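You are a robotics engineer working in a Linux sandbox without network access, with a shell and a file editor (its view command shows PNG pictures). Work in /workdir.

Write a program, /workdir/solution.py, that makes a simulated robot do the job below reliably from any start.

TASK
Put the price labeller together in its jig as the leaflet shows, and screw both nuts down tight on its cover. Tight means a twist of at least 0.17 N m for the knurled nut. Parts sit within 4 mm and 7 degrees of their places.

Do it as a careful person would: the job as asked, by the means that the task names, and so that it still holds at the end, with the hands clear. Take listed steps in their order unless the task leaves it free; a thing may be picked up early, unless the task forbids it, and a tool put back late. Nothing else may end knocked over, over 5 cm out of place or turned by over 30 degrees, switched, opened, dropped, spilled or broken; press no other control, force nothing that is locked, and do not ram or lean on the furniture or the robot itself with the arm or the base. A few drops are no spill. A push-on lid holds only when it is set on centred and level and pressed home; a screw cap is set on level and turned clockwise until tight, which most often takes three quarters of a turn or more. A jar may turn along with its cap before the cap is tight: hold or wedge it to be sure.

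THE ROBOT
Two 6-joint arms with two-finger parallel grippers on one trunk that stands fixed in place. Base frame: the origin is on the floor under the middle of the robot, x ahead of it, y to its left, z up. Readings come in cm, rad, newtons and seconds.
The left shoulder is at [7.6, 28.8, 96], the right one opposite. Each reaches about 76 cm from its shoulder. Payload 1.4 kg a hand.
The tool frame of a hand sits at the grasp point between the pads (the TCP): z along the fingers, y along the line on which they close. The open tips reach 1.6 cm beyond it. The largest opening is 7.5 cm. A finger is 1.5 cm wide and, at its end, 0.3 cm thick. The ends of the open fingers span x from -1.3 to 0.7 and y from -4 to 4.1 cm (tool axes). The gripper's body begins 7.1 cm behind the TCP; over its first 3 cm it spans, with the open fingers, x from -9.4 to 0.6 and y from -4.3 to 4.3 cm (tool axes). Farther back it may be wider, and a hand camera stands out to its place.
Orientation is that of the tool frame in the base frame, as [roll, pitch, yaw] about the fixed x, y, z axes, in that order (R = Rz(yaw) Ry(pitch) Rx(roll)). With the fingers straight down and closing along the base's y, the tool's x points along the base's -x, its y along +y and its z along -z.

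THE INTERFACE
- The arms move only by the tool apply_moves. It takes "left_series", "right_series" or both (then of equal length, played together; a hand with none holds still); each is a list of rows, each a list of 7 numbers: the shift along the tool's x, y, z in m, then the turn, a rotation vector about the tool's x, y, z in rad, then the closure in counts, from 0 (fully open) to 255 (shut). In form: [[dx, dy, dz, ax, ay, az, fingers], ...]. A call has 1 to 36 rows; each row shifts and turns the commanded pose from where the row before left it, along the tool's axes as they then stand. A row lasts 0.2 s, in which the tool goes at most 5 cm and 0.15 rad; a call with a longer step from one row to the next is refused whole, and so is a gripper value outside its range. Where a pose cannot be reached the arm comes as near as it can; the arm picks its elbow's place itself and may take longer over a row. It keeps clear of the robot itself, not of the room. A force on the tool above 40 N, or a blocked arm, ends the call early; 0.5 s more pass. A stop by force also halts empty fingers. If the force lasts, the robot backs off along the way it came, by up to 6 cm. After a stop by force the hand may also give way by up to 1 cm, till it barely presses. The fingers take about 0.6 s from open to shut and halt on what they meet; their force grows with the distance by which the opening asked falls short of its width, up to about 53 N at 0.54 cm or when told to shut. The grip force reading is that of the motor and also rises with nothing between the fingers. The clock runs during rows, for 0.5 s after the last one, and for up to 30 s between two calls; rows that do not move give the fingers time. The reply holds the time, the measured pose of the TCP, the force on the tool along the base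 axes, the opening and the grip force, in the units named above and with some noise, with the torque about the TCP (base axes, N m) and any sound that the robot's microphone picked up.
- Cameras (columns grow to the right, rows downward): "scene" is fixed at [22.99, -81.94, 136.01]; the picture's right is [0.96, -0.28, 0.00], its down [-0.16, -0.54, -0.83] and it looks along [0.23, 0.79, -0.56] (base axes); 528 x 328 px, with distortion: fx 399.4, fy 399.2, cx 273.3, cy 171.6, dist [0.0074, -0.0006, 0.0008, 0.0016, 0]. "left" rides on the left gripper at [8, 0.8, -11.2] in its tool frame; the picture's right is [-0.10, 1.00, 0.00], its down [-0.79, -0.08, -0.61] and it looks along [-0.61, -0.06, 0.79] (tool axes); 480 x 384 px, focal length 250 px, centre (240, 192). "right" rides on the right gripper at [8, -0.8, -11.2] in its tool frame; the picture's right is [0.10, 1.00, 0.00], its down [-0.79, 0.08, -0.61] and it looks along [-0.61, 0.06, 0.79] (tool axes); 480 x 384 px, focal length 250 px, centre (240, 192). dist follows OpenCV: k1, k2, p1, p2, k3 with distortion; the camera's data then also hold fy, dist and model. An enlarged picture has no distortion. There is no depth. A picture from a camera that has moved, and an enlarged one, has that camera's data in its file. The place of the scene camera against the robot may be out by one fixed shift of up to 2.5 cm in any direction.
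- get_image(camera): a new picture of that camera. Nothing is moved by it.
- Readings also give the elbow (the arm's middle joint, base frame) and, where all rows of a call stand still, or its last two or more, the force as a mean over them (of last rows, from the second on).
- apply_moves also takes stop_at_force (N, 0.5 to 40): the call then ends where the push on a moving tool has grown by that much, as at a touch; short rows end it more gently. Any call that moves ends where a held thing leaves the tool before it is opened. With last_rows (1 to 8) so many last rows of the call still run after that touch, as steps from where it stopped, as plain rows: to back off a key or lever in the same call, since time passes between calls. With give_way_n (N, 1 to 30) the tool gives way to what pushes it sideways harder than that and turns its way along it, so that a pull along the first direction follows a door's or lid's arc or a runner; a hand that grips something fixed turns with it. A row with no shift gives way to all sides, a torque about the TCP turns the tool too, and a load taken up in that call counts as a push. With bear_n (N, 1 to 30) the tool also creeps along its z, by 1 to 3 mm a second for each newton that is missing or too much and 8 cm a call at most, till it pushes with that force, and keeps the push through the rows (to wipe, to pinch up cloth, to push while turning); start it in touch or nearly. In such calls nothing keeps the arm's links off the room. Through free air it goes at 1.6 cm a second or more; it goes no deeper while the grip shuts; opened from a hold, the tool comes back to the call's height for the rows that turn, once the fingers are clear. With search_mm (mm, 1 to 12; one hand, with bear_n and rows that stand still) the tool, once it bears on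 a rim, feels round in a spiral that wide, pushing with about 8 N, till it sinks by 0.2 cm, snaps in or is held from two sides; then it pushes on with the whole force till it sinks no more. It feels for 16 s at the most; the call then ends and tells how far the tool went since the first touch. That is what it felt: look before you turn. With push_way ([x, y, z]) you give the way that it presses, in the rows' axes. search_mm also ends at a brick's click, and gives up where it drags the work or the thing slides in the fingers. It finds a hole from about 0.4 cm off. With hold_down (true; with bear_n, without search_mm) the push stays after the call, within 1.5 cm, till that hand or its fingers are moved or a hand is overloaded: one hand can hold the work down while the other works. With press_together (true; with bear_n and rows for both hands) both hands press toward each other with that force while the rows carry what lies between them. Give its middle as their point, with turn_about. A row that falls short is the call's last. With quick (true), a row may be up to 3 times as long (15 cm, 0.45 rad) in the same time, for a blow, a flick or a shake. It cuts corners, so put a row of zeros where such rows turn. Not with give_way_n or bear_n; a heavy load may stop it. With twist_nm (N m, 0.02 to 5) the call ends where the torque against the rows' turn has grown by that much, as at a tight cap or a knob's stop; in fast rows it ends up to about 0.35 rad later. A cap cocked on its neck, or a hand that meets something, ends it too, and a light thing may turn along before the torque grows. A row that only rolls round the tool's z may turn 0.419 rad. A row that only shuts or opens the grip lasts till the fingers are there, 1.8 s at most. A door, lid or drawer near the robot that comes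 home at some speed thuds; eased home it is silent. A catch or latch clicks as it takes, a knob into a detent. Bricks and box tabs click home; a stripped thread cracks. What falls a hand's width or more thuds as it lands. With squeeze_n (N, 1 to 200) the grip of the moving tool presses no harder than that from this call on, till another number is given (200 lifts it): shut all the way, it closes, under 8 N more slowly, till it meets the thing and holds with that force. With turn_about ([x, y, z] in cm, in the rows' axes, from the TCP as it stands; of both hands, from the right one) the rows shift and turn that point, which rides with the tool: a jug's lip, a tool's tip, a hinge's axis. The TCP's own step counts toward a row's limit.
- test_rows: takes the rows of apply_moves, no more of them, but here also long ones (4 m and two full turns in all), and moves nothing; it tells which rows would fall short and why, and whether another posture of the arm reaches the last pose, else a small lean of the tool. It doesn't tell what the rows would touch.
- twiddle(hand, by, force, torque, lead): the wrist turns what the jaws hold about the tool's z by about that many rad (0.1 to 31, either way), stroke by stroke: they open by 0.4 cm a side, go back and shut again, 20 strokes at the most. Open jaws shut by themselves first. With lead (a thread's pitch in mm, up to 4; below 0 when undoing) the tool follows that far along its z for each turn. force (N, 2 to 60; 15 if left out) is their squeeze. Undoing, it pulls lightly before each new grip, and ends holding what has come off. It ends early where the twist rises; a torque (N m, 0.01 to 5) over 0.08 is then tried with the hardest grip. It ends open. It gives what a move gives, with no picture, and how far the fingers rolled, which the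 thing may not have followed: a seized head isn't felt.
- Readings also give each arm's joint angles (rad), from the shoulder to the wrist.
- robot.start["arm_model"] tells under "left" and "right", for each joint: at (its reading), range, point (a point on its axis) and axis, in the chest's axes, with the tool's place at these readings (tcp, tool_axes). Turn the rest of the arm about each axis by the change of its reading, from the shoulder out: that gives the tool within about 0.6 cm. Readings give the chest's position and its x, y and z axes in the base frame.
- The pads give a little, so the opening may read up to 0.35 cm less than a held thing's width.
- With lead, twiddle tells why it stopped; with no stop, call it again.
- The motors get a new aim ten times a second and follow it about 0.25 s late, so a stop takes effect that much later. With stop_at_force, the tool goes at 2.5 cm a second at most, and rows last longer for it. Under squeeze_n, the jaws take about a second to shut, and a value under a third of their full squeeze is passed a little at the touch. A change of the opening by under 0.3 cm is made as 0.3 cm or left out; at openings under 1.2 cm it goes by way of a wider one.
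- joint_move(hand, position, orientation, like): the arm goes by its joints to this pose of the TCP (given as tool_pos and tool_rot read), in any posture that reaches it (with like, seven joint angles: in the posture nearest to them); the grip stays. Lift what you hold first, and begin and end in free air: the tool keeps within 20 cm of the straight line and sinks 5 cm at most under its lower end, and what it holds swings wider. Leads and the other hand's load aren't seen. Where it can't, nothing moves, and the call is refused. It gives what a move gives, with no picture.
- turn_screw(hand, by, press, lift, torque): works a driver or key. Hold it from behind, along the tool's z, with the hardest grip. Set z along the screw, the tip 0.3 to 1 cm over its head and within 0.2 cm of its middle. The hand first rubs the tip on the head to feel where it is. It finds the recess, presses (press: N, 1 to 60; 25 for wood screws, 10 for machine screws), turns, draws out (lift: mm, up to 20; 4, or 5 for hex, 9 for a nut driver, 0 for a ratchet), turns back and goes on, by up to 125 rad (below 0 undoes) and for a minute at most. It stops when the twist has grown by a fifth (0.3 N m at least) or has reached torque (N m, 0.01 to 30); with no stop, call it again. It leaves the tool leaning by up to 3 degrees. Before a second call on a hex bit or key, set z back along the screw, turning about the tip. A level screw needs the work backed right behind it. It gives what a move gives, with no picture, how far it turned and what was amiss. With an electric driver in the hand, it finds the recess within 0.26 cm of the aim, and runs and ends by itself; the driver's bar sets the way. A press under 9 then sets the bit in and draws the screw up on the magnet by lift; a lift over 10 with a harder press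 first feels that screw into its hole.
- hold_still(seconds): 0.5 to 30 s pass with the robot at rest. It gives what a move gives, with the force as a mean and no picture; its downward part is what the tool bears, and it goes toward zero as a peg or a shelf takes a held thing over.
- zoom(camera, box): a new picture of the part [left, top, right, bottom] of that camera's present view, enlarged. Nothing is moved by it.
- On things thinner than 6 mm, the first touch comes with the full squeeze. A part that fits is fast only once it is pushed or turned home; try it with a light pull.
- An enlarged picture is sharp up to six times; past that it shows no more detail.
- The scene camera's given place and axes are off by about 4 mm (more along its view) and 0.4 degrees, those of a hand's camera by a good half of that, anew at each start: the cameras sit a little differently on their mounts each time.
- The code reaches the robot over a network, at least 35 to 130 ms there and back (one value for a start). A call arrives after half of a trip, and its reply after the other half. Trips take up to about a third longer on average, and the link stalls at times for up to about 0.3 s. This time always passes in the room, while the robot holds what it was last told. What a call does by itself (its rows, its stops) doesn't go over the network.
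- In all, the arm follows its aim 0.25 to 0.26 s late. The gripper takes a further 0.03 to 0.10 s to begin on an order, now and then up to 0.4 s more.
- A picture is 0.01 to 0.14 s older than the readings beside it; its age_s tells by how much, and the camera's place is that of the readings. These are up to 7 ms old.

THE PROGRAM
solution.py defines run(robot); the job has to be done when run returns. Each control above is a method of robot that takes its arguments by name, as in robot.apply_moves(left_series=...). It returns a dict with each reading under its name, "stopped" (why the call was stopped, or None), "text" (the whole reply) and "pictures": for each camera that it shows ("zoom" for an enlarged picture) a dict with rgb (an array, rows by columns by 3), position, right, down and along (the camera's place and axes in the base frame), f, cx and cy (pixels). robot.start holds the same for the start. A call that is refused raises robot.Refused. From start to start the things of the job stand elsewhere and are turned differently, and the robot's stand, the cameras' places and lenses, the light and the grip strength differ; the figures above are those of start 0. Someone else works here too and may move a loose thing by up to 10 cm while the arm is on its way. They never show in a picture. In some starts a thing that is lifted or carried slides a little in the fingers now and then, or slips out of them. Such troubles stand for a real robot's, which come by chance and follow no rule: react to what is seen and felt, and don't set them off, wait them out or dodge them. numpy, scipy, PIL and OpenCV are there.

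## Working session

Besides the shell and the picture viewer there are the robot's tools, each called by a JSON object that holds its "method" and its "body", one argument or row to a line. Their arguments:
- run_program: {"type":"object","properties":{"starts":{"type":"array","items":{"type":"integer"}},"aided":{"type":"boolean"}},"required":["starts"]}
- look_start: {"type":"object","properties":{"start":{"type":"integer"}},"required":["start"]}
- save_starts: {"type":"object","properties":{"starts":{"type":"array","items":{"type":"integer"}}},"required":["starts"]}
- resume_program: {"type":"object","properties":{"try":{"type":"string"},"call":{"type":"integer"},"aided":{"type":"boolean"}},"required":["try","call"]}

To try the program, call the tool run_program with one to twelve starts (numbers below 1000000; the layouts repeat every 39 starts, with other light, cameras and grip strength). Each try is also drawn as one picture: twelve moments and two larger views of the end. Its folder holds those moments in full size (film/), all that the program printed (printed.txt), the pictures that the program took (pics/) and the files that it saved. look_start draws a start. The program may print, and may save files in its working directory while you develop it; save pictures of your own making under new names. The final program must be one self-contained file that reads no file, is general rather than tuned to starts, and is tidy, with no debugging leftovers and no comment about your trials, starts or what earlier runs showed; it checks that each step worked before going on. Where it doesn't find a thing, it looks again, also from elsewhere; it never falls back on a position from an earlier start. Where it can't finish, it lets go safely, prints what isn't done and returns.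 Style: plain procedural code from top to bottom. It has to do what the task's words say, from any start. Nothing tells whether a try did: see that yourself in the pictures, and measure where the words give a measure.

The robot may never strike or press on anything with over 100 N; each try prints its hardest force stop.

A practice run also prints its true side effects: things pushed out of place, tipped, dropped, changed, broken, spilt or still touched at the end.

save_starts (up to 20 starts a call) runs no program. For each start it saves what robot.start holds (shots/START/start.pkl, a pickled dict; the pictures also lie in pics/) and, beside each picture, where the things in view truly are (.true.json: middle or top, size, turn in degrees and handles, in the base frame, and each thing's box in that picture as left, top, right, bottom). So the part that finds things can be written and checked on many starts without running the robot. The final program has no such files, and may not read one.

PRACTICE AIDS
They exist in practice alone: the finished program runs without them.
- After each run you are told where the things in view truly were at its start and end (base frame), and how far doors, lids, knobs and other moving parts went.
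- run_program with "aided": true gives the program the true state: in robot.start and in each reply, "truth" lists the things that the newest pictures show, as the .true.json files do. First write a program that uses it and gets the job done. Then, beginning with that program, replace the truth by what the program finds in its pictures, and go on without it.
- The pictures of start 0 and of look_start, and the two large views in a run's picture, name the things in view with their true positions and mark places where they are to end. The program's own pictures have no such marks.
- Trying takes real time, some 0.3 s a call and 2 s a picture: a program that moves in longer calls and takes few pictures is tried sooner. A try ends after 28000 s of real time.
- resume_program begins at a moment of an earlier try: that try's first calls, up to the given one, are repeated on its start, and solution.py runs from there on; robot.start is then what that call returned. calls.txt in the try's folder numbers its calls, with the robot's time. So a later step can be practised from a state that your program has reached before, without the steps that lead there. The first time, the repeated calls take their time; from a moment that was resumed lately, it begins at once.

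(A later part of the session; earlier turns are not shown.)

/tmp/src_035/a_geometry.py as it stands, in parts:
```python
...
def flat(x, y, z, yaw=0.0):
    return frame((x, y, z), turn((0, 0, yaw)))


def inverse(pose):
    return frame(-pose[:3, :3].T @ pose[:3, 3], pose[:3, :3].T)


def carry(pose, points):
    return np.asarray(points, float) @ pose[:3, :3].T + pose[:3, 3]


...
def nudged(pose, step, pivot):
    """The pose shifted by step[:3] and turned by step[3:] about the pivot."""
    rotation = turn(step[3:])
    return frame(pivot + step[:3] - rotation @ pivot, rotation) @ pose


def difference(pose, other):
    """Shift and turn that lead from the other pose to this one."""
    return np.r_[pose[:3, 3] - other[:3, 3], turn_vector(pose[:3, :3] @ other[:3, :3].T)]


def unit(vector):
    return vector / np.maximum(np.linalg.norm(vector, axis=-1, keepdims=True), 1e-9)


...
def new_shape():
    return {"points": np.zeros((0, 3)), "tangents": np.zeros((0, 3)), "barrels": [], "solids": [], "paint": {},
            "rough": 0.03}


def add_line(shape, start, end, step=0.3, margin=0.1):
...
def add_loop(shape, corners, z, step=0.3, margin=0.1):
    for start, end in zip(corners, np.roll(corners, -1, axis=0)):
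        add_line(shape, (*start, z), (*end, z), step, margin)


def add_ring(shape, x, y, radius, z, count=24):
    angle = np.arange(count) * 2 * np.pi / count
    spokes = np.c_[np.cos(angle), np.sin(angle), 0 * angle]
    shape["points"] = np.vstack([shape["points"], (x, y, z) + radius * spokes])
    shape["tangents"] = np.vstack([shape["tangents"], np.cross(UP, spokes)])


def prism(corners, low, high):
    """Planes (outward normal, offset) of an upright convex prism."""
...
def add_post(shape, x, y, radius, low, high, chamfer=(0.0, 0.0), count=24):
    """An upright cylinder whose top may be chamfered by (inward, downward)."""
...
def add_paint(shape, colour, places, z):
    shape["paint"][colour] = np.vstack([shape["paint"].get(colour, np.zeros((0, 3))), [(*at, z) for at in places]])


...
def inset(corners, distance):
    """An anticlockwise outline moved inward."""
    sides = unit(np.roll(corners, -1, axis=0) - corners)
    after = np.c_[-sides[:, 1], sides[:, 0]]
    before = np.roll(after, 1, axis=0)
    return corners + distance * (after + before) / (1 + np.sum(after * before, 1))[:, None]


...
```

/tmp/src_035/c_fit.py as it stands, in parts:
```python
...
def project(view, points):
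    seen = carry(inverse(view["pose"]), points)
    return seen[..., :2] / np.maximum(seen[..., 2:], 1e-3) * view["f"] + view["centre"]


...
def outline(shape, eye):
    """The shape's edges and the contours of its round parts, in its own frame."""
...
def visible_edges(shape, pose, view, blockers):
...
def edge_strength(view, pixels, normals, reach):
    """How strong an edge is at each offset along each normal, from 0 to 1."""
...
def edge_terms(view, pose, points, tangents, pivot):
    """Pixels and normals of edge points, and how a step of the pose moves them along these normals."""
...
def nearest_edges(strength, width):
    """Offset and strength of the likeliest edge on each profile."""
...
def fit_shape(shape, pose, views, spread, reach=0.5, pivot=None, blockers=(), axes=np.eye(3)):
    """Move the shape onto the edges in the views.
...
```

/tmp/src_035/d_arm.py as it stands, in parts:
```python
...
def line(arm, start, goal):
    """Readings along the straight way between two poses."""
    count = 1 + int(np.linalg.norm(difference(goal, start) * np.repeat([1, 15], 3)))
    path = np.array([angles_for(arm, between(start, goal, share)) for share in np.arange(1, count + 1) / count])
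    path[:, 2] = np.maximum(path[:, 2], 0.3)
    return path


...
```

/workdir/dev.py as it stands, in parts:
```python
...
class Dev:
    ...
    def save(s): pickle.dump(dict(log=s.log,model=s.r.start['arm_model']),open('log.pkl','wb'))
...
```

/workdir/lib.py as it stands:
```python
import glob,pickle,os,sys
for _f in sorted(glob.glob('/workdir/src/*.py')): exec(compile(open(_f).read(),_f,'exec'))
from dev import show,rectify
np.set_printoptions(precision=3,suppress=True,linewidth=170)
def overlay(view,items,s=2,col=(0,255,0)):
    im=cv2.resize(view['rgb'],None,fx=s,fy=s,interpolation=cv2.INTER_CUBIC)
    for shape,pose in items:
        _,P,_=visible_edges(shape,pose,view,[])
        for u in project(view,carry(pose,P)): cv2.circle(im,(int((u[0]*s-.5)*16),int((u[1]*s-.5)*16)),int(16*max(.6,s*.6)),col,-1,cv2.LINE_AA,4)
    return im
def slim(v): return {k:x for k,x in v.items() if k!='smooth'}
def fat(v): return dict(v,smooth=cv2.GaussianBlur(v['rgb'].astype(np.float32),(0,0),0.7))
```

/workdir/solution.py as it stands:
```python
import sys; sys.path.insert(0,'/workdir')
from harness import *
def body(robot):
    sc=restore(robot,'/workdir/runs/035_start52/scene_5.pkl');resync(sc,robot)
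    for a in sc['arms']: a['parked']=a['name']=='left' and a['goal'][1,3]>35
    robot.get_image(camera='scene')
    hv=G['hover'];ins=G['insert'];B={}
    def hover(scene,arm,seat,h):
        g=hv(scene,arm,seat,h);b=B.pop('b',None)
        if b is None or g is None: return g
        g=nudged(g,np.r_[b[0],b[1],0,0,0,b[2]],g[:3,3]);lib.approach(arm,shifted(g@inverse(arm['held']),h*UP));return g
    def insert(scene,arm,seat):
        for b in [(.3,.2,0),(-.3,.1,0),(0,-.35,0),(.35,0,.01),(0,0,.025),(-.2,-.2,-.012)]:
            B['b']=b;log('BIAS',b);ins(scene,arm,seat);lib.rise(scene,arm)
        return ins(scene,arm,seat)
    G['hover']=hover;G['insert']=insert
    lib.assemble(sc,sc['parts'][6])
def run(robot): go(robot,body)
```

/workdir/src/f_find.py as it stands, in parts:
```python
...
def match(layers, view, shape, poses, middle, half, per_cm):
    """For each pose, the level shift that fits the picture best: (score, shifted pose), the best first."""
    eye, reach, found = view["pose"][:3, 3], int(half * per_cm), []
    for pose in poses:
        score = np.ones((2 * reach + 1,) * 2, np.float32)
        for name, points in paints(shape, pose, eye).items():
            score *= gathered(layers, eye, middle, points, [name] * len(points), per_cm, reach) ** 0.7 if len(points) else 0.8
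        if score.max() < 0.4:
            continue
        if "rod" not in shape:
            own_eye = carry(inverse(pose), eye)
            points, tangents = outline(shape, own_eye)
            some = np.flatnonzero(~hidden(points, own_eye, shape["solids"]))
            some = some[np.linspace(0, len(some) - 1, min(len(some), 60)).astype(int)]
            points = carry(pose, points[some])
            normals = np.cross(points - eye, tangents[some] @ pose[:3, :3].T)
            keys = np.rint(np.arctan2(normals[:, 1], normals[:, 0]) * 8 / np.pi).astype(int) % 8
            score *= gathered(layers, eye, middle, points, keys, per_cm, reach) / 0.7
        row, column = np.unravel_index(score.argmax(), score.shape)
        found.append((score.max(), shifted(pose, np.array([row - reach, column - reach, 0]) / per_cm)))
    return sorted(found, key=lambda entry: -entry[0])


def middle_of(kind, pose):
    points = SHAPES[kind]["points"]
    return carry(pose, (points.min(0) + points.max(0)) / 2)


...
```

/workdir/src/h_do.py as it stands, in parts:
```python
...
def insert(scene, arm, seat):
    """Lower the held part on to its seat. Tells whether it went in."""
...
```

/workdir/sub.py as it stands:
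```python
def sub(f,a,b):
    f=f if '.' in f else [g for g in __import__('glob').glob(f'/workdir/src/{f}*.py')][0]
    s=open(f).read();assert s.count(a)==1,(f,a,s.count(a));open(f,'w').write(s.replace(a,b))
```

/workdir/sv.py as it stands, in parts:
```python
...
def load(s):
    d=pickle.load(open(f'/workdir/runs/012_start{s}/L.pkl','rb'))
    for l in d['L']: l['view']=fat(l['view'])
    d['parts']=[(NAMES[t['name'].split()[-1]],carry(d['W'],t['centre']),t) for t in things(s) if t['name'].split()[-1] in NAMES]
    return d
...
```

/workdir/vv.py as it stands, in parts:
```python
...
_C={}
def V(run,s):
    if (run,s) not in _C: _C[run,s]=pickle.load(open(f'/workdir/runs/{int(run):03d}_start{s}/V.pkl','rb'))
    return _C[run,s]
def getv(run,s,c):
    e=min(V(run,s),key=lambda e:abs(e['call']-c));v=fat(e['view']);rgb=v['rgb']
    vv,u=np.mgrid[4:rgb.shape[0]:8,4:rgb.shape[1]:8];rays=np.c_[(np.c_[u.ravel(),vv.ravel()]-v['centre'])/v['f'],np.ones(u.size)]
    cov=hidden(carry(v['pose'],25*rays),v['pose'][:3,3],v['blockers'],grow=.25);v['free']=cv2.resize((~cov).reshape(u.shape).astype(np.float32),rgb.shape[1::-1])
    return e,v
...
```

```bash
cd /workdir; python vv.py -s 1.4 37:52:32,347; cp /tmp/a.png /tmp/a1.png; python vv.py -s 1.4 -n 37:52:32,347; python -c "
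from PIL import Image; import numpy as np
Image.fromarray(np.vstack([np.array(Image.open('/tmp/a1.png')),np.array(Image.open('/tmp/a.png'))])).save('/tmp/b.png')"
```

```text
(no output)
```

View /tmp/b.png

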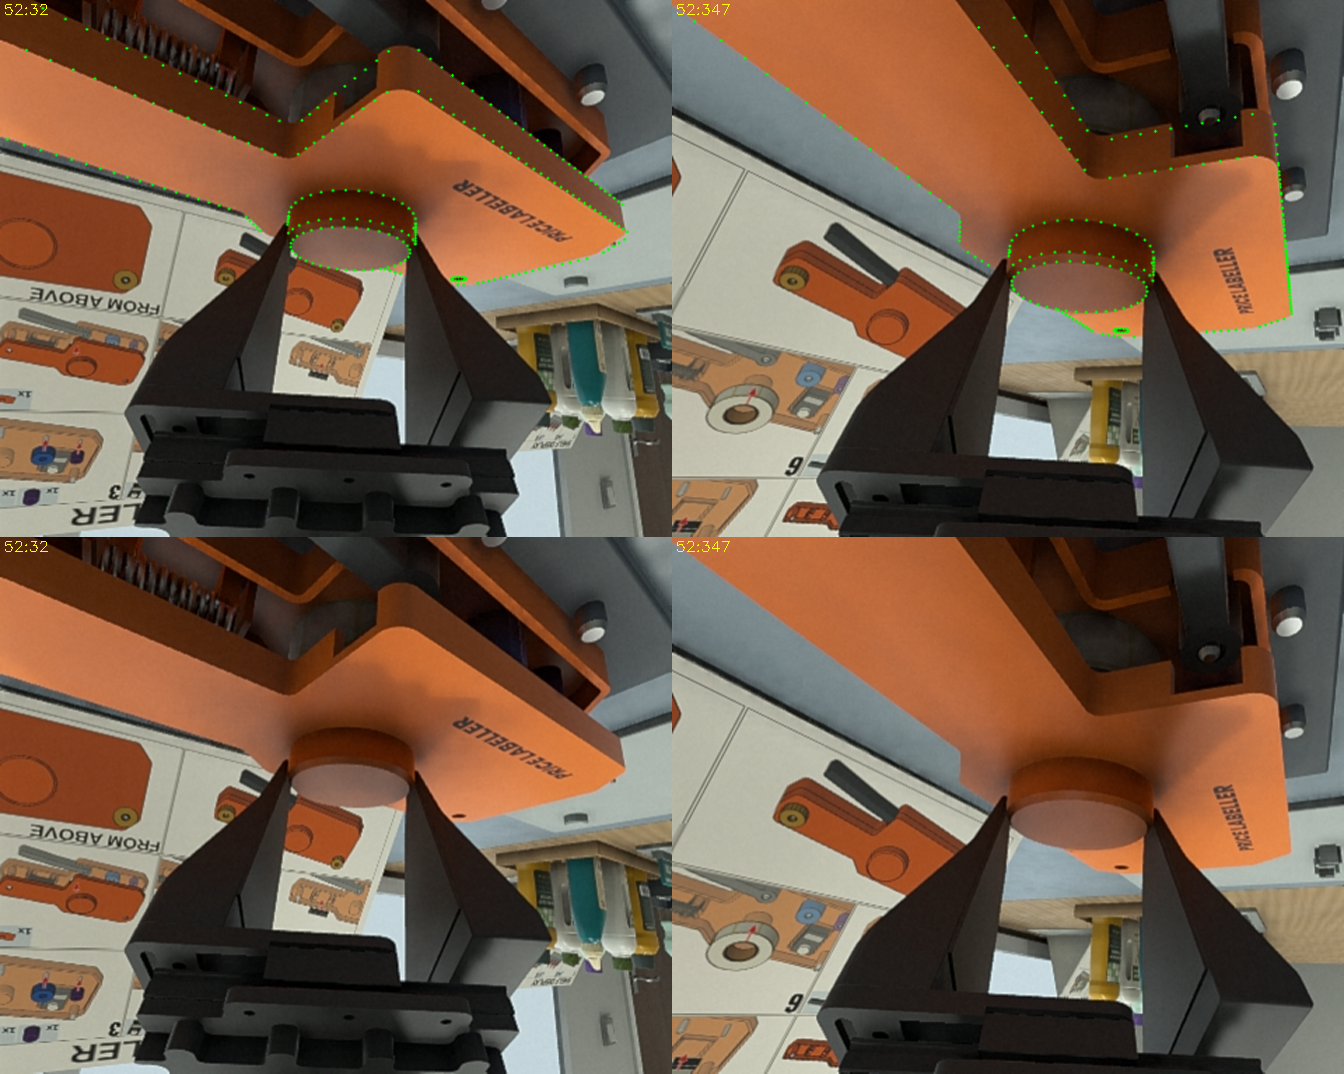

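```bash
cd /workdir; export OMP_NUM_THREADS=1 OPENBLAS_NUM_THREADS=1; cat > t50.py <<'EOF'
from vv import *
rnd=np.random.default_rng(0)
for run,s,c in [(37,52,32),(37,52,6),(37,52,347)]:
    e,v=getv(run,s,c);p=e['fits'][0][1];T=e['tool'];piv=carry(T,(.1,0,1.2));out=[]
    for k in range(24):
        st=nudged(p,rnd.standard_normal(6)*np.r_[.12,.12,.15,.012,.012,.012],piv)
        q,sc,n=fit_shape(SHAPES['cover'],st,[v],[.3,.3,.3,.03,.03,.03],0.15,piv,[],T[:3,:3])
        out.append((sc,n,(carry(q,(1.62,1.69,1.2))-carry(p,(1.62,1.69,1.2)))*10,difference(q,p)[3:]*1000))
    print(run,s,c,e['fits'][0][2])
    for o in sorted(out,key=lambda o:-o[0])[:24:3]: print('  %.3f'%o[0],o[1],o[2].round(1),o[3].round(0))
EOF
python t50.py
```

```text
37 52 32 0.8062015503875969
  0.821 257 [ 0.1  0.1 -0.1] [ 0. -1.  1.]
  0.809 257 [ 0.1  0.1 -0. ] [-0. -1.  0.]
  0.805 257 [-0.1 -0.   0. ] [0. 1. 0.]
  0.788 255 [ 1.6  1.1 -0.9] [  4. -10.   6.]
  0.785 256 [-0.   0.3 -0.1] [ 1. -1.  4.]
  0.629 251 [ 0.7 -0.2  0.7] [ -9. -15.   7.]
  0.575 254 [-2.  -2.6  2.5] [-14.  14.  -4.]
  0.480 252 [-2.4 -2.4  3.3] [3. 9. 8.]
37 52 6 0.8254545454545454
  0.821 273 [0.3 1.4 0.8] [11. -6. -4.]
  0.807 275 [0.2 1.4 0.8] [ 9. -5. -4.]
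  0.804 275 [0.2 1.5 0.9] [10. -6. -3.]
  0.801 272 [0.1 1.6 0.9] [10. -6. -4.]
  0.799 274 [0.1 1.5 0.9] [ 9. -6. -3.]
  0.756 275 [-0.1 -0.9 -0.5] [-9.  5.  3.]
  0.676 272 [-0.2 -0.7 -0.2] [-2.  3. -7.]
  0.432 280 [ 0.  -1.4 -4.2] [ 13. -33.   6.]
37 52 347 0.902834008097166
  0.931 246 [ 0.  -0.2  0.1] [0. 4. 1.]
  0.923 246 [ 0.  -0.2  0.1] [1. 5. 1.]
  0.911 246 [-0.  0. -0.] [-0. -1. -0.]
  0.903 247 [-0.   0.1 -0. ] [-0. -1. -0.]
  0.898 246 [-0.   0.1 -0. ] [-0. -0.  0.]
  0.854 247 [-0.  -0.4  0.3] [-3. -2.  1.]
  0.850 246 [-0.  -0.5  0.4] [-3. -3.  0.]
  0.781 251 [-0.1  0.7 -0.2] [ 0. -7. -0.]
```

```bash
cd /workdir; export OMP_NUM_THREADS=1 OPENBLAS_NUM_THREADS=1; cat > t51.py <<'EOF'
from vv import *
ims=[]
for run,s,c in [(37,52,32),(37,52,6)]:
    e,v=getv(run,s,c);p=e['fits'][0][1];K=2.8
    keep,pts,tg=visible_edges(SHAPES['cover'],p,v,[])
    pix,nor,sl=edge_terms(v,p,pts,tg,p[:3,3]);st=edge_strength(v,pix,nor,6);off,pk=nearest_edges(st,3)
    print(v['rgb'].shape,v['f'],v['centre'])
    im=cv2.resize(v['rgb'],None,fx=K,fy=K,interpolation=cv2.INTER_CUBIC)
    for q,n,o,k in zip(pix,nor,off,pk):
        col=(0,255,0) if abs(o)<1.2 and k>.25 else (0,0,255) if k<=.25 else (255,255,255)
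        cv2.circle(im,tuple(np.rint(q*K).astype(int)),1,col,-1)
        if k>.25: cv2.line(im,tuple(np.rint(q*K).astype(int)),tuple(np.rint((q+n*o*4)*K).astype(int)),col,1)
    ims.append(im[:640])
Image.fromarray(np.vstack(ims)).save('/tmp/a.png')
EOF
python t51.py
```

```text
(384, 480, 3) 261.3 [251.  200.8]
(384, 480, 3) 261.8 [251.5 201.2]
```

View /tmp/a.png

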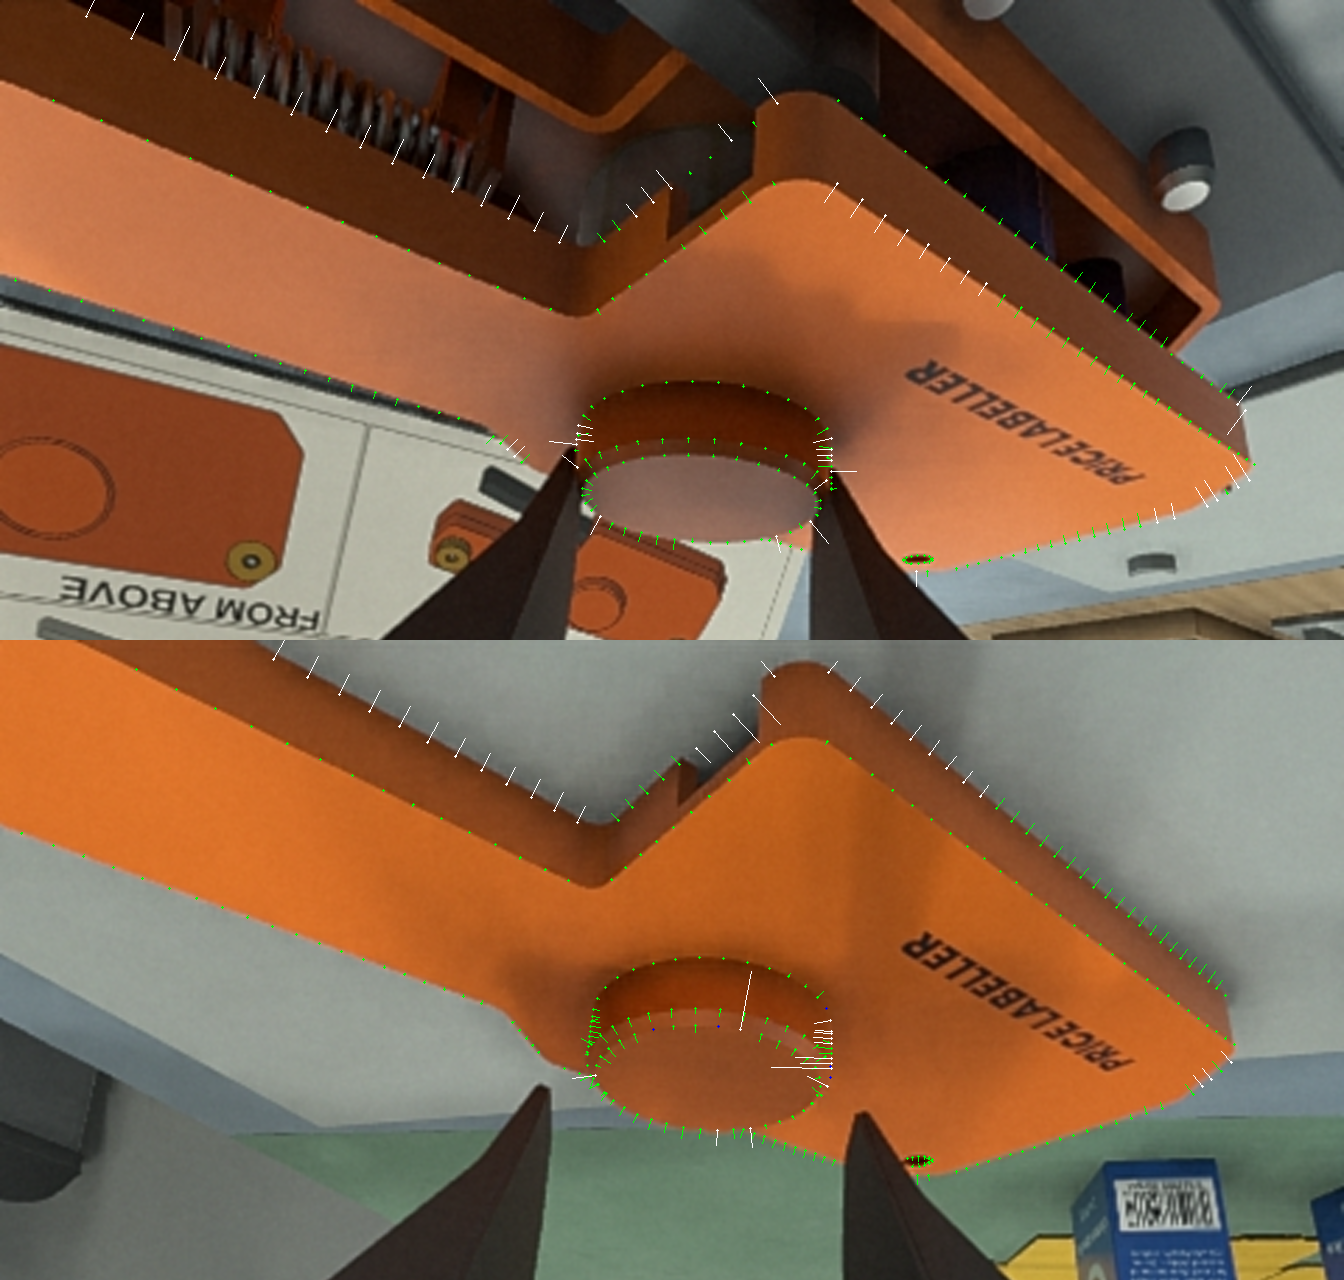

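```bash
cd /workdir; export OMP_NUM_THREADS=1 OPENBLAS_NUM_THREADS=1; cat > t52.py <<'EOF'
from vv import *
import glob,vv
D=[]
for d in sorted(glob.glob('runs/0[23]*_start*')):
    run,s=int(d[5:8]),d.split('start')[1]
    if run<27 or run==36 or not os.path.exists(d+'/V.pkl'): continue
    es=[e for e in V(run,s) if e['fits'] and e['fits'][0][0]=='cover' and e['fits'][0][2]>.7]
    hold=[e for e in es if 4<e['width']<5.2];free=[e for e in es if e['width']>5.6]
    for e in free[:1]+hold[:1]+hold[2:3]+hold[-1:]*(len(hold)>8):
        D.append(dict(tag=(run,s,e['call']),view=e['view'],pose=e['fits'][0][1],score=e['fits'][0][2],tool=e['tool'],width=e['width']))
    vv._C.clear()
print(len(D));pickle.dump(D,open('/tmp/cov.pkl','wb'))
EOF
sed -i '1a import os' t52.py; python t52.py; cat > t53.py <<'EOF'
from vv import *
D=pickle.load(open('/tmp/cov.pkl','rb'))
for d in D: d['v']=fat(d['view'])
P0=dict(dtop=-.016,dbot=-.016,zb=.09,bx=1.62,by=1.69,br=2.504,bh=2.5,ci=.2,cd=.21,h1x=3.62,h1y=10.6,h2x=1.6,h2y=-10.2,hr=.4)
for k in range(11): P0[f'x{k}']=OUTLINE[k,0];P0[f'y{k}']=OUTLINE[k,1]
names=list(P0);x0=np.array([P0[n] for n in names])
def loop(shape,C,C0,z,skip):
    for k in range(11):
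        a,b=C[k-1],C[k];L=np.linalg.norm(C0[k]-C0[k-1]);m=min(.5,.3*L)/L
        t=np.linspace(m,1-m,max(2,int(L/.4)))
        if skip and k==1: t=t[t>.66]
        if not len(t): continue
        shape['points']=np.vstack([shape['points'],np.c_[a+t[:,None]*(b-a),0*t+z]]);shape['tangents']=np.vstack([shape['tangents'],np.tile(np.r_[unit(b-a),0],(len(t),1))])
def model(x):
    p=dict(zip(names,x));O=np.array([(p[f'x{k}'],p[f'y{k}']) for k in range(11)]);s=new_shape()
    loop(s,inset(O,p['dbot']),OUTLINE,p['zb'],True);loop(s,inset(O,p['dtop']),OUTLINE,1.245,False)
    s['solids']+=[prism(O[h],max(0,p['zb']),1.245) for h in HALVES]
    add_post(s,p['bx'],p['by'],p['br'],1.245,p['bh'],(p['ci'],p['cd']),36)
    add_ring(s,p['h1x'],p['h1y'],p['hr'],1.245,14);add_ring(s,p['h2x'],p['h2y'],p['hr'],1.245,14)
    return s
def solve(free,prior,x):
    idx=[names.index(n) for n in free]
    for it in range(7):
        s=model(x);ds=[model(x+1e-3*np.eye(len(x))[i]) for i in idx];H=np.diag(1/np.array(prior)**2);g=-H@(x-x0)[idx];sc=[];rs=[]
        for d in D:
            v=d['v'];piv=carry(d['pose'],(1.6,1.7,1.2))
            d['pose'],score,_=fit_shape(s,d['pose'],[v],[.3,.3,.3,.03,.03,.03],.15,piv);sc.append(score);p=d['pose']
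            keep,pts,tg=visible_edges(s,p,v,[]);eye=carry(inverse(p),v['pose'][:3,3])
            pix,nor,A=edge_terms(v,p,pts,tg,piv);off,pk=nearest_edges(edge_strength(v,pix,nor,5),2)
            B=np.array([np.sum((project(v,carry(p,outline(q,eye)[0][keep]))-pix)*nor,1)/1e-3 for q in ds]).T
            w=pk*(pk>.25)/(1+(off/(1.5 if it<3 else .8))**2)**2;rs+=list(np.abs(off[pk>.25]))
            AA=(A.T*w)@A+1e-3*np.eye(6);AB=(A.T*w)@B;K=np.linalg.solve(AA,AB)
            H+=(B.T*w)@B-AB.T@K;g+=(B.T*w)@off-K.T@((A.T*w)@off)
        x=x.copy();x[idx]+=np.linalg.solve(H,g)
        print(it,f'score {np.mean(sc):.3f} min {np.min(sc):.2f} med res {np.median(rs):.3f}',flush=True)
    print({n:round(float(x[i]),3) for n,i in zip(free,idx)});return x
x=solve(names[:14],[.1]*14,x0);pickle.dump((x,[d['pose'] for d in D]),open('/tmp/covx1.pkl','wb'))
x=solve(names,[.1]*14+[.01]*22,x);pickle.dump((x,[d['pose'] for d in D]),open('/tmp/covx2.pkl','wb'))
print((x-x0)[14:].reshape(11,2).round(3).tolist())
EOF
time python t53.py
```

```text
117
0 score 0.864 min 0.71 med res 0.219
1 score 0.960 min 0.86 med res 0.140
2 score 0.961 min 0.87 med res 0.127
3 score 0.962 min 0.87 med res 0.127
4 score 0.961 min 0.87 med res 0.127
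5 score 0.961 min 0.87 med res 0.126
6 score 0.961 min 0.87 med res 0.126
{'dtop': 0.002, 'dbot': 0.007, 'zb': -0.047, 'bx': 1.628, 'by': 1.705, 'br': 2.499, 'bh': 2.538, 'ci': 0.198, 'cd': 0.208, 'h1x': 3.607, 'h1y': 10.588, 'h2x': 1.582, 'h2y': -10.21, 'hr': 0.359}
0 score 0.960 min 0.85 med res 0.126
1 score 0.961 min 0.84 med res 0.126
2 score 0.961 min 0.85 med res 0.126
3 score 0.961 min 0.85 med res 0.126
4 score 0.961 min 0.85 med res 0.125
5 score 0.961 min 0.85 med res 0.125
6 score 0.961 min 0.85 med res 0.125
{'dtop': 0.005, 'dbot': 0.009, 'zb': -0.046, 'bx': 1.628, 'by': 1.708, 'br': 2.498, 'bh': 2.537, 'ci': 0.198, 'cd': 0.207, 'h1x': 3.594, 'h1y': 10.582, 'h2x': 1.581, 'h2y': -10.204, 'hr': 0.356, 'x0': -4.792, 'y0': -1.501, 'x1': -0.597, 'y1': -2.126, 'x2': -0.59, 'y2': -11.311, 'x3': 1.629, 'y3': -11.926, 'x4': 3.762, 'y4': -11.317, 'x5': 3.747, 'y5': -2.099, 'x6': 5.234, 'y6': -0.498, 'x7': 5.241, 'y7': 10.715, 'x8': 3.833, 'y8': 12.021, 'x9': -2.979, 'y9': 12.022, 'x10': -4.795, 'y10': 10.51}
[[0.003, -0.005], [-0.001, 0.007], [-0.004, -0.001], [0.0, -0.006], [0.004, -0.003], [-0.004, 0.007], [-0.004, 0.008], [0.003, -0.002], [-0.002, -0.0], [0.006, 0.001], [-0.0, -0.005]]
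real	0m21.932s
user	0m21.081s
sys	0m0.179s
```

```bash
cd /workdir; cat > /tmp/e3.py <<'EOF'
import sys; sys.path.insert(0,'/workdir')
from sub import sub
sub('b_shapes','''    for z in (0.09, 1.245):
        add_loop(shape, inset(OUTLINE, -0.016), z, 0.4, 0.45)
    shape["solids"] += [prism(OUTLINE[half], 0, 1.245) for half in HALVES]
    add_post(shape, 1.62, 1.69, 2.504, 1.245, 2.5, (0.2, 0.21), 36)
    for stud in STUDS:
        add_ring(shape, *stud, 0.4, 1.245, 14)
    add_paint(shape, "orange", inset(OUTLINE, 0.8), 1.245)
''','''    for k in range(len(OUTLINE)):
        start, end = OUTLINE[k - 1], OUTLINE[k]
        add_line(shape, (*start, 1.292), (*end, 1.292), 0.4, 0.5)
        add_line(shape, (*(start + LEVER_SLOT * (k == 1) * (end - start)), 0), (*end, 0), 0.4, 0.5)
    shape["solids"] += [prism(OUTLINE[half], 0, 1.292) for half in HALVES]
    add_post(shape, *BOSS, 2.499, 1.292, 2.585, (0.198, 0.208), 36)
    for stud in STUDS:
        add_ring(shape, *stud, 0.359, 1.292, 14)
    add_paint(shape, "orange", inset(OUTLINE, 0.8), 1.292)
''')
sub('b_shapes','a, c = a + 0.58 * (b - a), c + 0.58 * (d - c)','a, c = a + LEVER_SLOT * (b - a), c + LEVER_SLOT * (d - c)')
sub('b_shapes','FLOOR, RIM, COIL_PITCH = 1.64, 3.0, 0.293','FLOOR, RIM, COIL_PITCH, LEVER_SLOT = 1.64, 3.0, 0.293, 0.58')
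sub('b_shapes','POCKET, CRADLE = (1.41, 7.69), (1.594, -5.495)','POCKET, CRADLE, BOSS = (1.41, 7.69), (1.594, -5.495), (1.628, 1.705)')
sub('g_plan','(flat(1.62, 1.69, 1.87), (2.5, 2.5, 0.63), {0.22: 0}, 45, 2.2)','(flat(*BOSS, 1.94), (2.5, 2.5, 0.645), {0.22: 0}, 45, 2.2)')
EOF
python /tmp/e3.py
cat runs/035_start*/log.txt runs/029_start*/log.txt | awk '$2=="sight"{n[$3]++; s[$3]+=$4} $2=="jig"{n["jig"]++; s["jig"]+=$3} END{for(k in n) print k,n[k],s[k]/n[k]}'; cat runs/035_start*/log.txt runs/029_start*/log.txt runs/028_start*/log.txt | awk '$2=="PLAN"{k=$3} $2=="feel"{f[k]++} $2=="insert"||$2=="start_nut"{n[k]++; if($3=="False") b[k]++} $2=="off"{o[k]++} END{for(k in n) print k,"inserts",n[k],"feels",f[k],"failed",b[k]+0,"looks",o[k]}'
```

```text
roll 70 0.907
nut 225 0.9552
wheel 76 0.936447
roller 69 0.942899
spring 88 0.849773
lever 78 0.751282
jig 1125 0.839689
cover 82 0.841707
head 71 0.852676
roll inserts 22 feels 2 failed 0 looks 52
nut inserts 44 feels 13 failed 0 looks 154
wheel inserts 24 feels 2 failed 0 looks 58
roller inserts 24 feels 4 failed 0 looks 55
spring inserts 22 feels 22 failed 0 looks 55
lever inserts 22 feels 4 failed 0 looks 57
cover inserts 23 feels 6 failed 1 looks 61
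head inserts 24 feels 1 failed 0 looks 55
```

```bash
cd /workdir; export OMP_NUM_THREADS=1 OPENBLAS_NUM_THREADS=1; cat > t54.py <<'EOF'
from vv import *
import glob,vv,os
D={}
for d in sorted(glob.glob('runs/0[23]*_start*')):
    run,s=int(d[5:8]),d.split('start')[1]
    if run<27 or run>35 or not os.path.exists(d+'/V.pkl'): continue
    for kind in ('lever','print head'):
        es=[e for e in V(run,s) if e['fits'] and e['fits'][0][0]==kind and e['fits'][0][2]>.6 and np.abs(e['fits'][0][1][:3,3]-e['tool'][:3,3]).max()<12 and e['width']>.5]
        for e in es[:3]:
            D.setdefault(kind,[]).append(dict(tag=(run,s,e['call']),view=e['view'],pose=e['fits'][0][1],score=e['fits'][0][2],tool=e['tool'],width=e['width']))
    vv._C.clear()
print({k:len(v) for k,v in D.items()});pickle.dump(D,open('/tmp/lh.pkl','wb'))
EOF
python t54.py; cat > t55.py <<'EOF'
from vv import *
D=pickle.load(open('/tmp/lh.pkl','rb'));kind=sys.argv[1];ims=[]
for d in [D[kind][int(k)] for k in sys.argv[2:]]:
    v=fat(d['view']);p=d['pose'];K=1.45
    p,score,_=fit_shape(SHAPES[kind],p,[v],[.2,.2,.2,.03,.03,.03],.15,middle_of(kind,p))
    keep,pts,tg=visible_edges(SHAPES[kind],p,v,[])
    pix,nor,sl=edge_terms(v,p,pts,tg,p[:3,3]);st=edge_strength(v,pix,nor,8);off,pk=nearest_edges(st,3)
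    im=cv2.resize(v['rgb'],None,fx=K,fy=K,interpolation=cv2.INTER_CUBIC);im=(255*(im/255.)**.65).astype(np.uint8)
    for q,n,o,k in zip(pix,nor,off,pk):
        col=(0,255,0) if abs(o)<1.2 and k>.25 else (0,0,255) if k<=.25 else (255,0,0)
        cv2.circle(im,tuple(np.rint(q*K).astype(int)),1,col,-1)
        if k>.25: cv2.line(im,tuple(np.rint(q*K).astype(int)),tuple(np.rint((q+n*o*3)*K).astype(int)),col,1)
    cv2.putText(im,f"{d['tag']} {score:.2f}",(3,14),0,.5,(255,255,0),1);ims.append(im[:450])
Image.fromarray(np.vstack([np.hstack(ims[i:i+2]) for i in range(0,len(ims),2)])).save('/tmp/a.png')
EOF
python t55.py lever -1 -3 -7 -12 -14 -21
```

```text
{'lever': 118, 'print head': 130}
```

View /tmp/a.png

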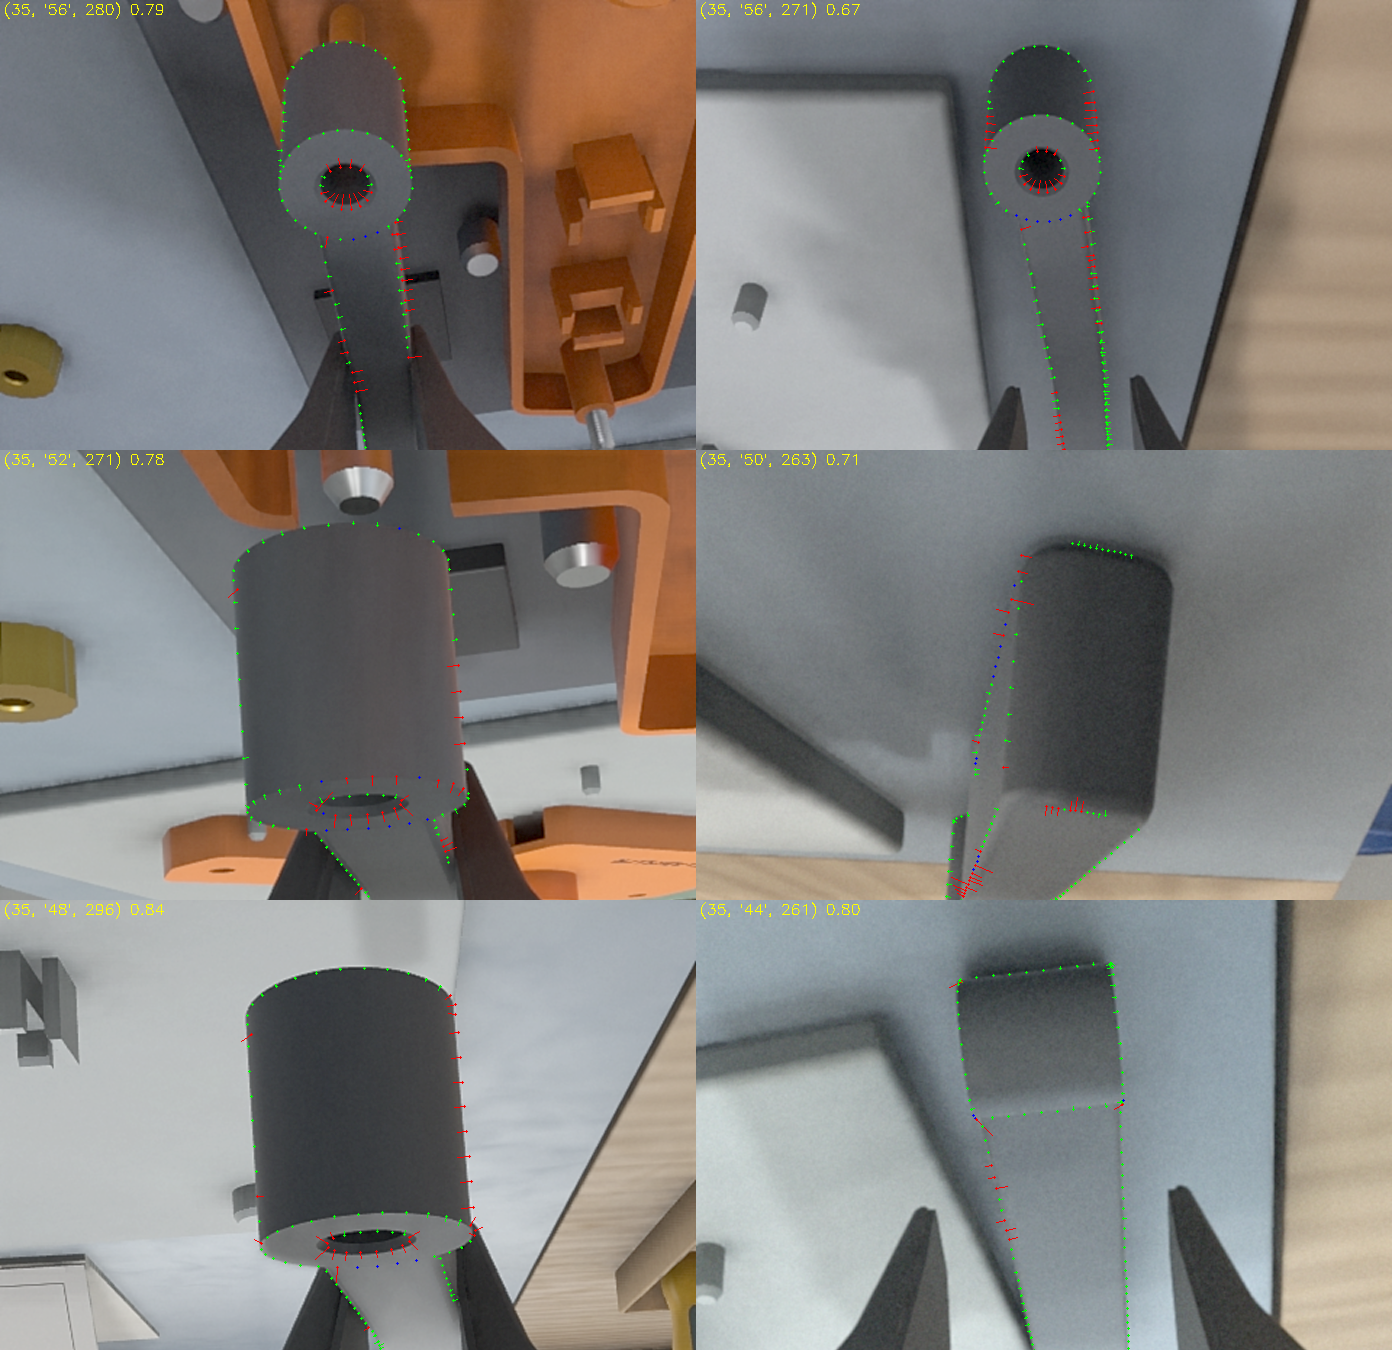

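```bash
cd /workdir; export OMP_NUM_THREADS=1 OPENBLAS_NUM_THREADS=1; cat > t56.py <<'EOF'
from vv import *
D=pickle.load(open('/tmp/lh.pkl','rb'))['lever']
for d in D: d['v']=fat(d['view'])
P0=dict(hole=.41,H=1.96,z0=.02,z1=1.94,b0=.496,b1=.221,f0=-.58,f1=-.879,b2=-.482,f2=-1.6,e=0)
names=list(P0);x0=np.array([P0[n] for n in names])
def model(x):
    p=dict(zip(names,x));shape=new_shape()
    add_post(shape,0,0,0.898,0,p['H'],count=30)
    for z in (0,p['H']): add_ring(shape,0,0,p['hole'],z,16)
    back=np.array([(p['b0'],-.8),(p['b1'],-5.0),(p['b2'],-11.03+p['e'])]);front=np.array([(p['f0'],-.8),(p['f1'],-4.96),(p['f2'],-10.75+p['e'])])
    def ln(a,b,n,m):
        a,b=np.array(a),np.array(b);t=np.linspace(m,1-m,n)
        shape['points']=np.vstack([shape['points'],a+t[:,None]*(b-a)]);shape['tangents']=np.vstack([shape['tangents'],np.tile(unit(b-a),(n,1))])
    for z in (p['z0'],p['z1']): ln((*back[2],z),(*front[2],z),11,.3)
    shape["barrels"]+=[(*c,0.12,0.1,1.86) for c in np.linspace(back[2],front[2],10)[[1,-2]]+(0.02,0.12)]
    for k in (0,1):
        for side in (back,front):
            for z in (p['z0'],p['z1']): ln((*side[k],z),(*side[k+1],z),(14,20)[k],(.036,.06)[k])
        shape["solids"].append(prism([back[k],back[k+1],front[k+1],front[k]],p['z0'],p['z1']))
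    return shape
x=x0.copy();prior=np.array([.1,.05,.05,.05,.05,.05,.05,.05,.003,.05,.05]);idx=range(len(x))
for it in range(8):
    s=model(x);ds=[model(x+1e-3*np.eye(len(x))[i]) for i in idx];H=np.diag(1/prior**2);g=-H@(x-x0);sc=[];rs=[]
    for d in D:
        v=d['v'];piv=middle_of('lever',d['pose'])
        d['pose'],score,_=fit_shape(s,d['pose'],[v],[.1,.1,.1,.01,.01,.01],.15,piv);sc.append(score);p=d['pose']
        keep,pts,tg=visible_edges(s,p,v,[]);eye=carry(inverse(p),v['pose'][:3,3])
        pix,nor,A=edge_terms(v,p,pts,tg,piv);off,pk=nearest_edges(edge_strength(v,pix,nor,6),2)
        B=np.array([np.sum((project(v,carry(p,outline(q,eye)[0][keep]))-pix)*nor,1)/1e-3 for q in ds]).T
        w=pk*(pk>.25)/(1+(off/(1.5 if it<3 else 1))**2)**2;rs+=list(np.abs(off[pk>.25]))
        AA=(A.T*w)@A+np.diag([10,10,10,1e3,1e3,1e3]);AB=(A.T*w)@B;K=np.linalg.solve(AA,AB)
        H+=(B.T*w)@B-AB.T@K;g+=(B.T*w)@off-K.T@((A.T*w)@off)
    x=x+np.linalg.solve(H,g)
    print(it,f'score {np.mean(sc):.3f} min {np.min(sc):.2f} med res {np.median(rs):.3f}',x.round(3),flush=True)
print(np.mean([d['score'] for d in D]))
EOF
python t56.py; python t55.py "print head" -1 -3 -7 -12 -14 -21
```

```text
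0 score 0.806 min 0.62 med res 0.337 [ 0.411  1.983  0.017  1.959  0.506  0.233 -0.577 -0.887 -0.481 -1.621 -0.038]
1 score 0.837 min 0.63 med res 0.301 [ 0.411  1.993  0.009  1.963  0.515  0.243 -0.577 -0.892 -0.481 -1.634 -0.061]
2 score 0.842 min 0.63 med res 0.267 [ 0.411  1.997  0.006  1.961  0.522  0.249 -0.579 -0.896 -0.481 -1.64  -0.073]
3 score 0.848 min 0.62 med res 0.243 [ 0.412  1.999  0.005  1.959  0.525  0.251 -0.581 -0.898 -0.482 -1.645 -0.067]
4 score 0.854 min 0.61 med res 0.230 [ 0.413  2.     0.005  1.958  0.528  0.251 -0.582 -0.9   -0.482 -1.648 -0.062]
5 score 0.856 min 0.60 med res 0.223 [ 0.413  2.001  0.007  1.955  0.53   0.252 -0.583 -0.902 -0.482 -1.65  -0.061]
6 score 0.857 min 0.60 med res 0.219 [ 0.414  2.001  0.007  1.954  0.531  0.252 -0.584 -0.903 -0.482 -1.651 -0.056]
7 score 0.859 min 0.61 med res 0.218 [ 0.414  2.001  0.007  1.954  0.532  0.252 -0.585 -0.904 -0.482 -1.652 -0.053]
0.7817871365784361
```

View /tmp/a.png

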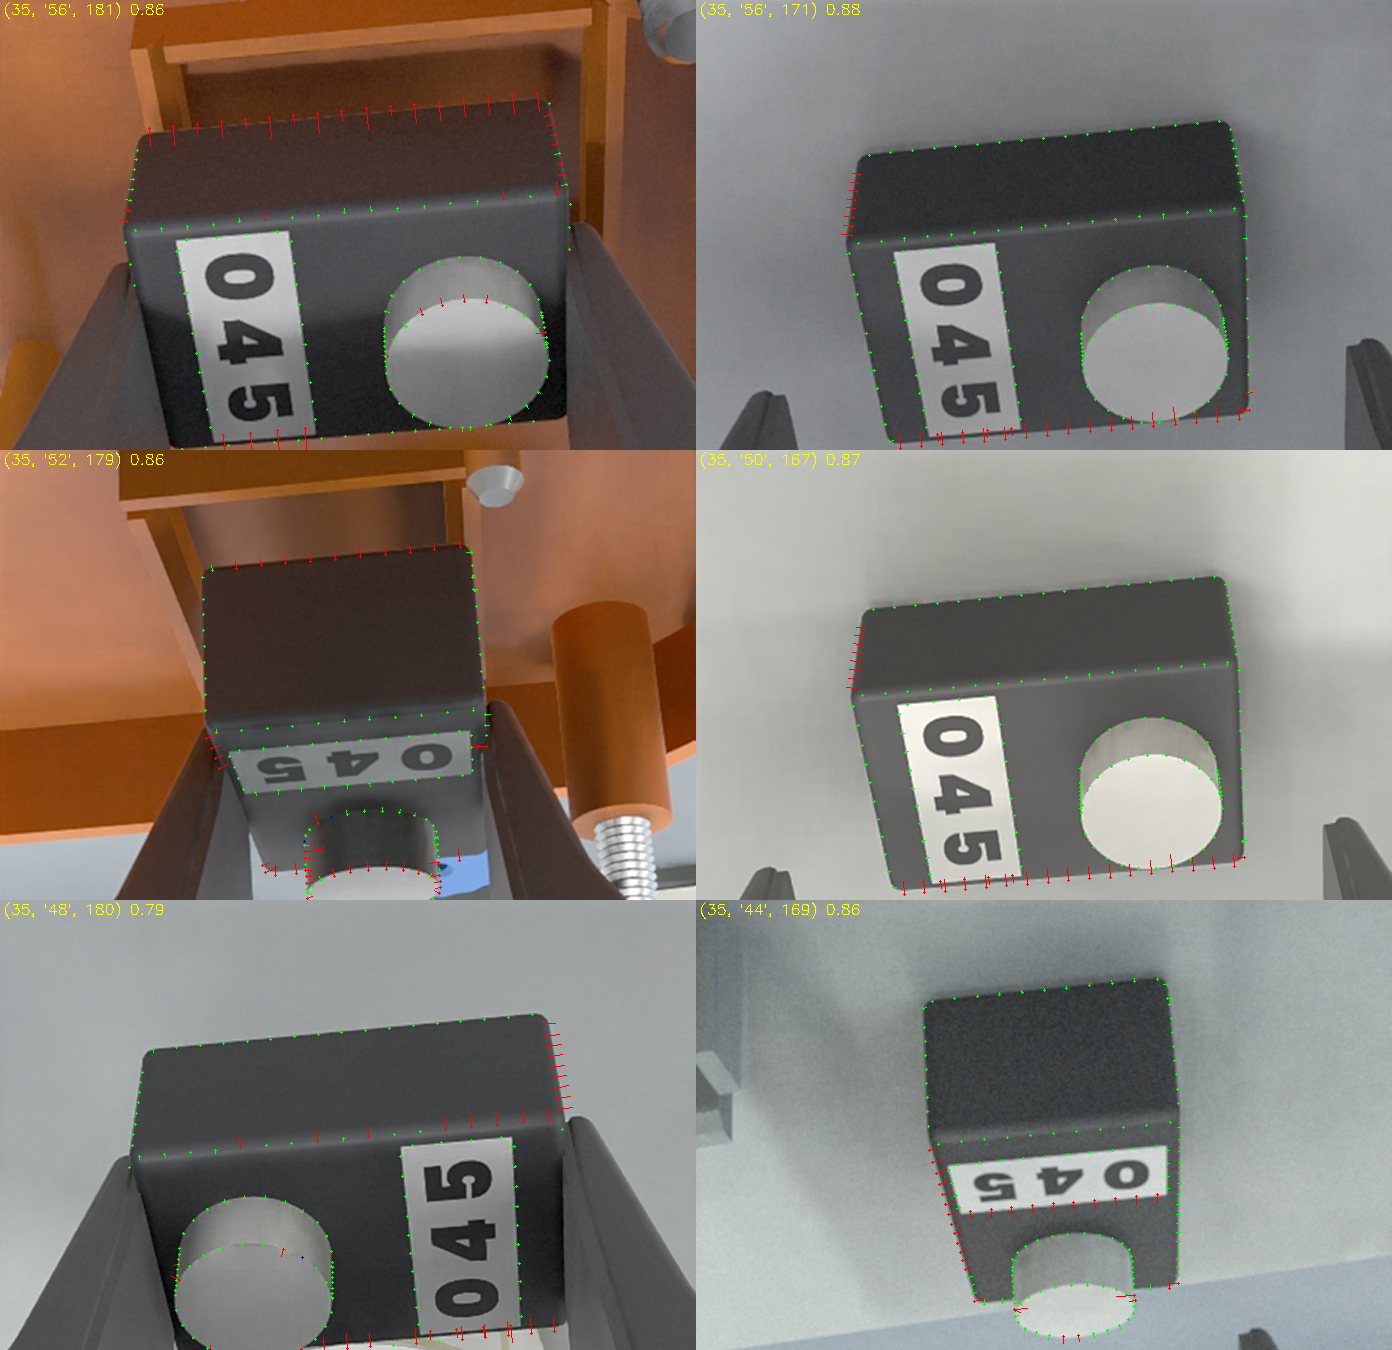

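```bash
cd /workdir; cat > /tmp/e4.py <<'EOF'
import sys; sys.path.insert(0,'/workdir')
from sub import sub
sub('b_shapes','''    add_post(shape, 0, 0, 0.898, 0, 1.96, count=30)
    for z in (0, 1.96):
        add_ring(shape, 0, 0, 0.35, z, 16)
    back = np.array([(0.496, -0.8), (0.221, -5.0), (-0.482, -11.03)])
    front = np.array([(-0.58, -0.8), (-0.879, -4.96), (-1.6, -10.75)])
    for z in (0.02, 1.94):
''','''    add_post(shape, 0, 0, 0.898, 0, 2.0, count=30)
    for z in (0, 2.0):
        add_ring(shape, 0, 0, 0.414, z, 16)
    back = np.array([(0.532, -0.8), (0.252, -5.0), (-0.482, -11.08)])
    front = np.array([(-0.585, -0.8), (-0.904, -4.96), (-1.652, -10.8)])
    for z in (0.02, 1.97):
''')
sub('b_shapes','''            for z in (0.02, 1.94):''','''            for z in (0.02, 1.97):''')
sub('b_shapes','''front[k]], 0.02, 1.94))''','''front[k]], 0.02, 1.97))''')
EOF
python /tmp/e4.py
sed -i 's/for b in \[.*\]:/for b in [(0,0,0),(.3,.2,0),(0,0,0),(0,-.35,0),(0,0,0)]:/' solution.py; grep -n "for b in" solution.py; cat t41.py | head -30
```

```text
13:        for b in [(0,0,0),(.3,.2,0),(0,0,0),(0,-.35,0),(0,0,0)]:
from vv import *
import time
def test(run,s,kind,scans,pair,snap,near,zs=(0.4,)):
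    sc=pickle.load(open(f'runs/{run:03d}_start{s}/scene_{snap}.pkl','rb'));J=inverse(sc['jig'])
    part=[p for p in sc['parts'] if p['kind']==kind][0];G=[]
    for c in scans:
      e,v=getv(run,s,c)
      for z in zs:
        mid=carry(sc['jig'],(*near,z));t=time.time()
        g=sorted(guesses(v,[kind],mid,5,4 if size_of(kind)>5 else 5),key=lambda x:-x[0])[:3];G+=g
        print(s,c,z,kind,f'{time.time()-t:.1f}s',[(round(float(x[0]),2),middle_of(kind,J@x[2]).round(1).tolist(),round(np.degrees(heading(J@x[2]))),round(np.degrees(lean(x[2])))) for x in g])
    if pair:
        t=time.time();sc_,p=identify(kind,max(G,key=lambda x:x[0])[2],[getv(run,s,c)[1] for c in pair],blockers_of(sc,part))
        print('   ',f'{time.time()-t:.1f}s',round(sc_,2),middle_of(kind,J@p).round(1),round(np.degrees(heading(J@p))),round(np.degrees(lean(p))))
test(33,3,'print head',[189],(191,193),0,(2,17))
test(33,4,'lever',[404],(406,408),3,(6,37))
test(33,3,'cover',[1164,1184,1186],(1172,1175),6,(3,-6),(.4,1.94,3.9))
```

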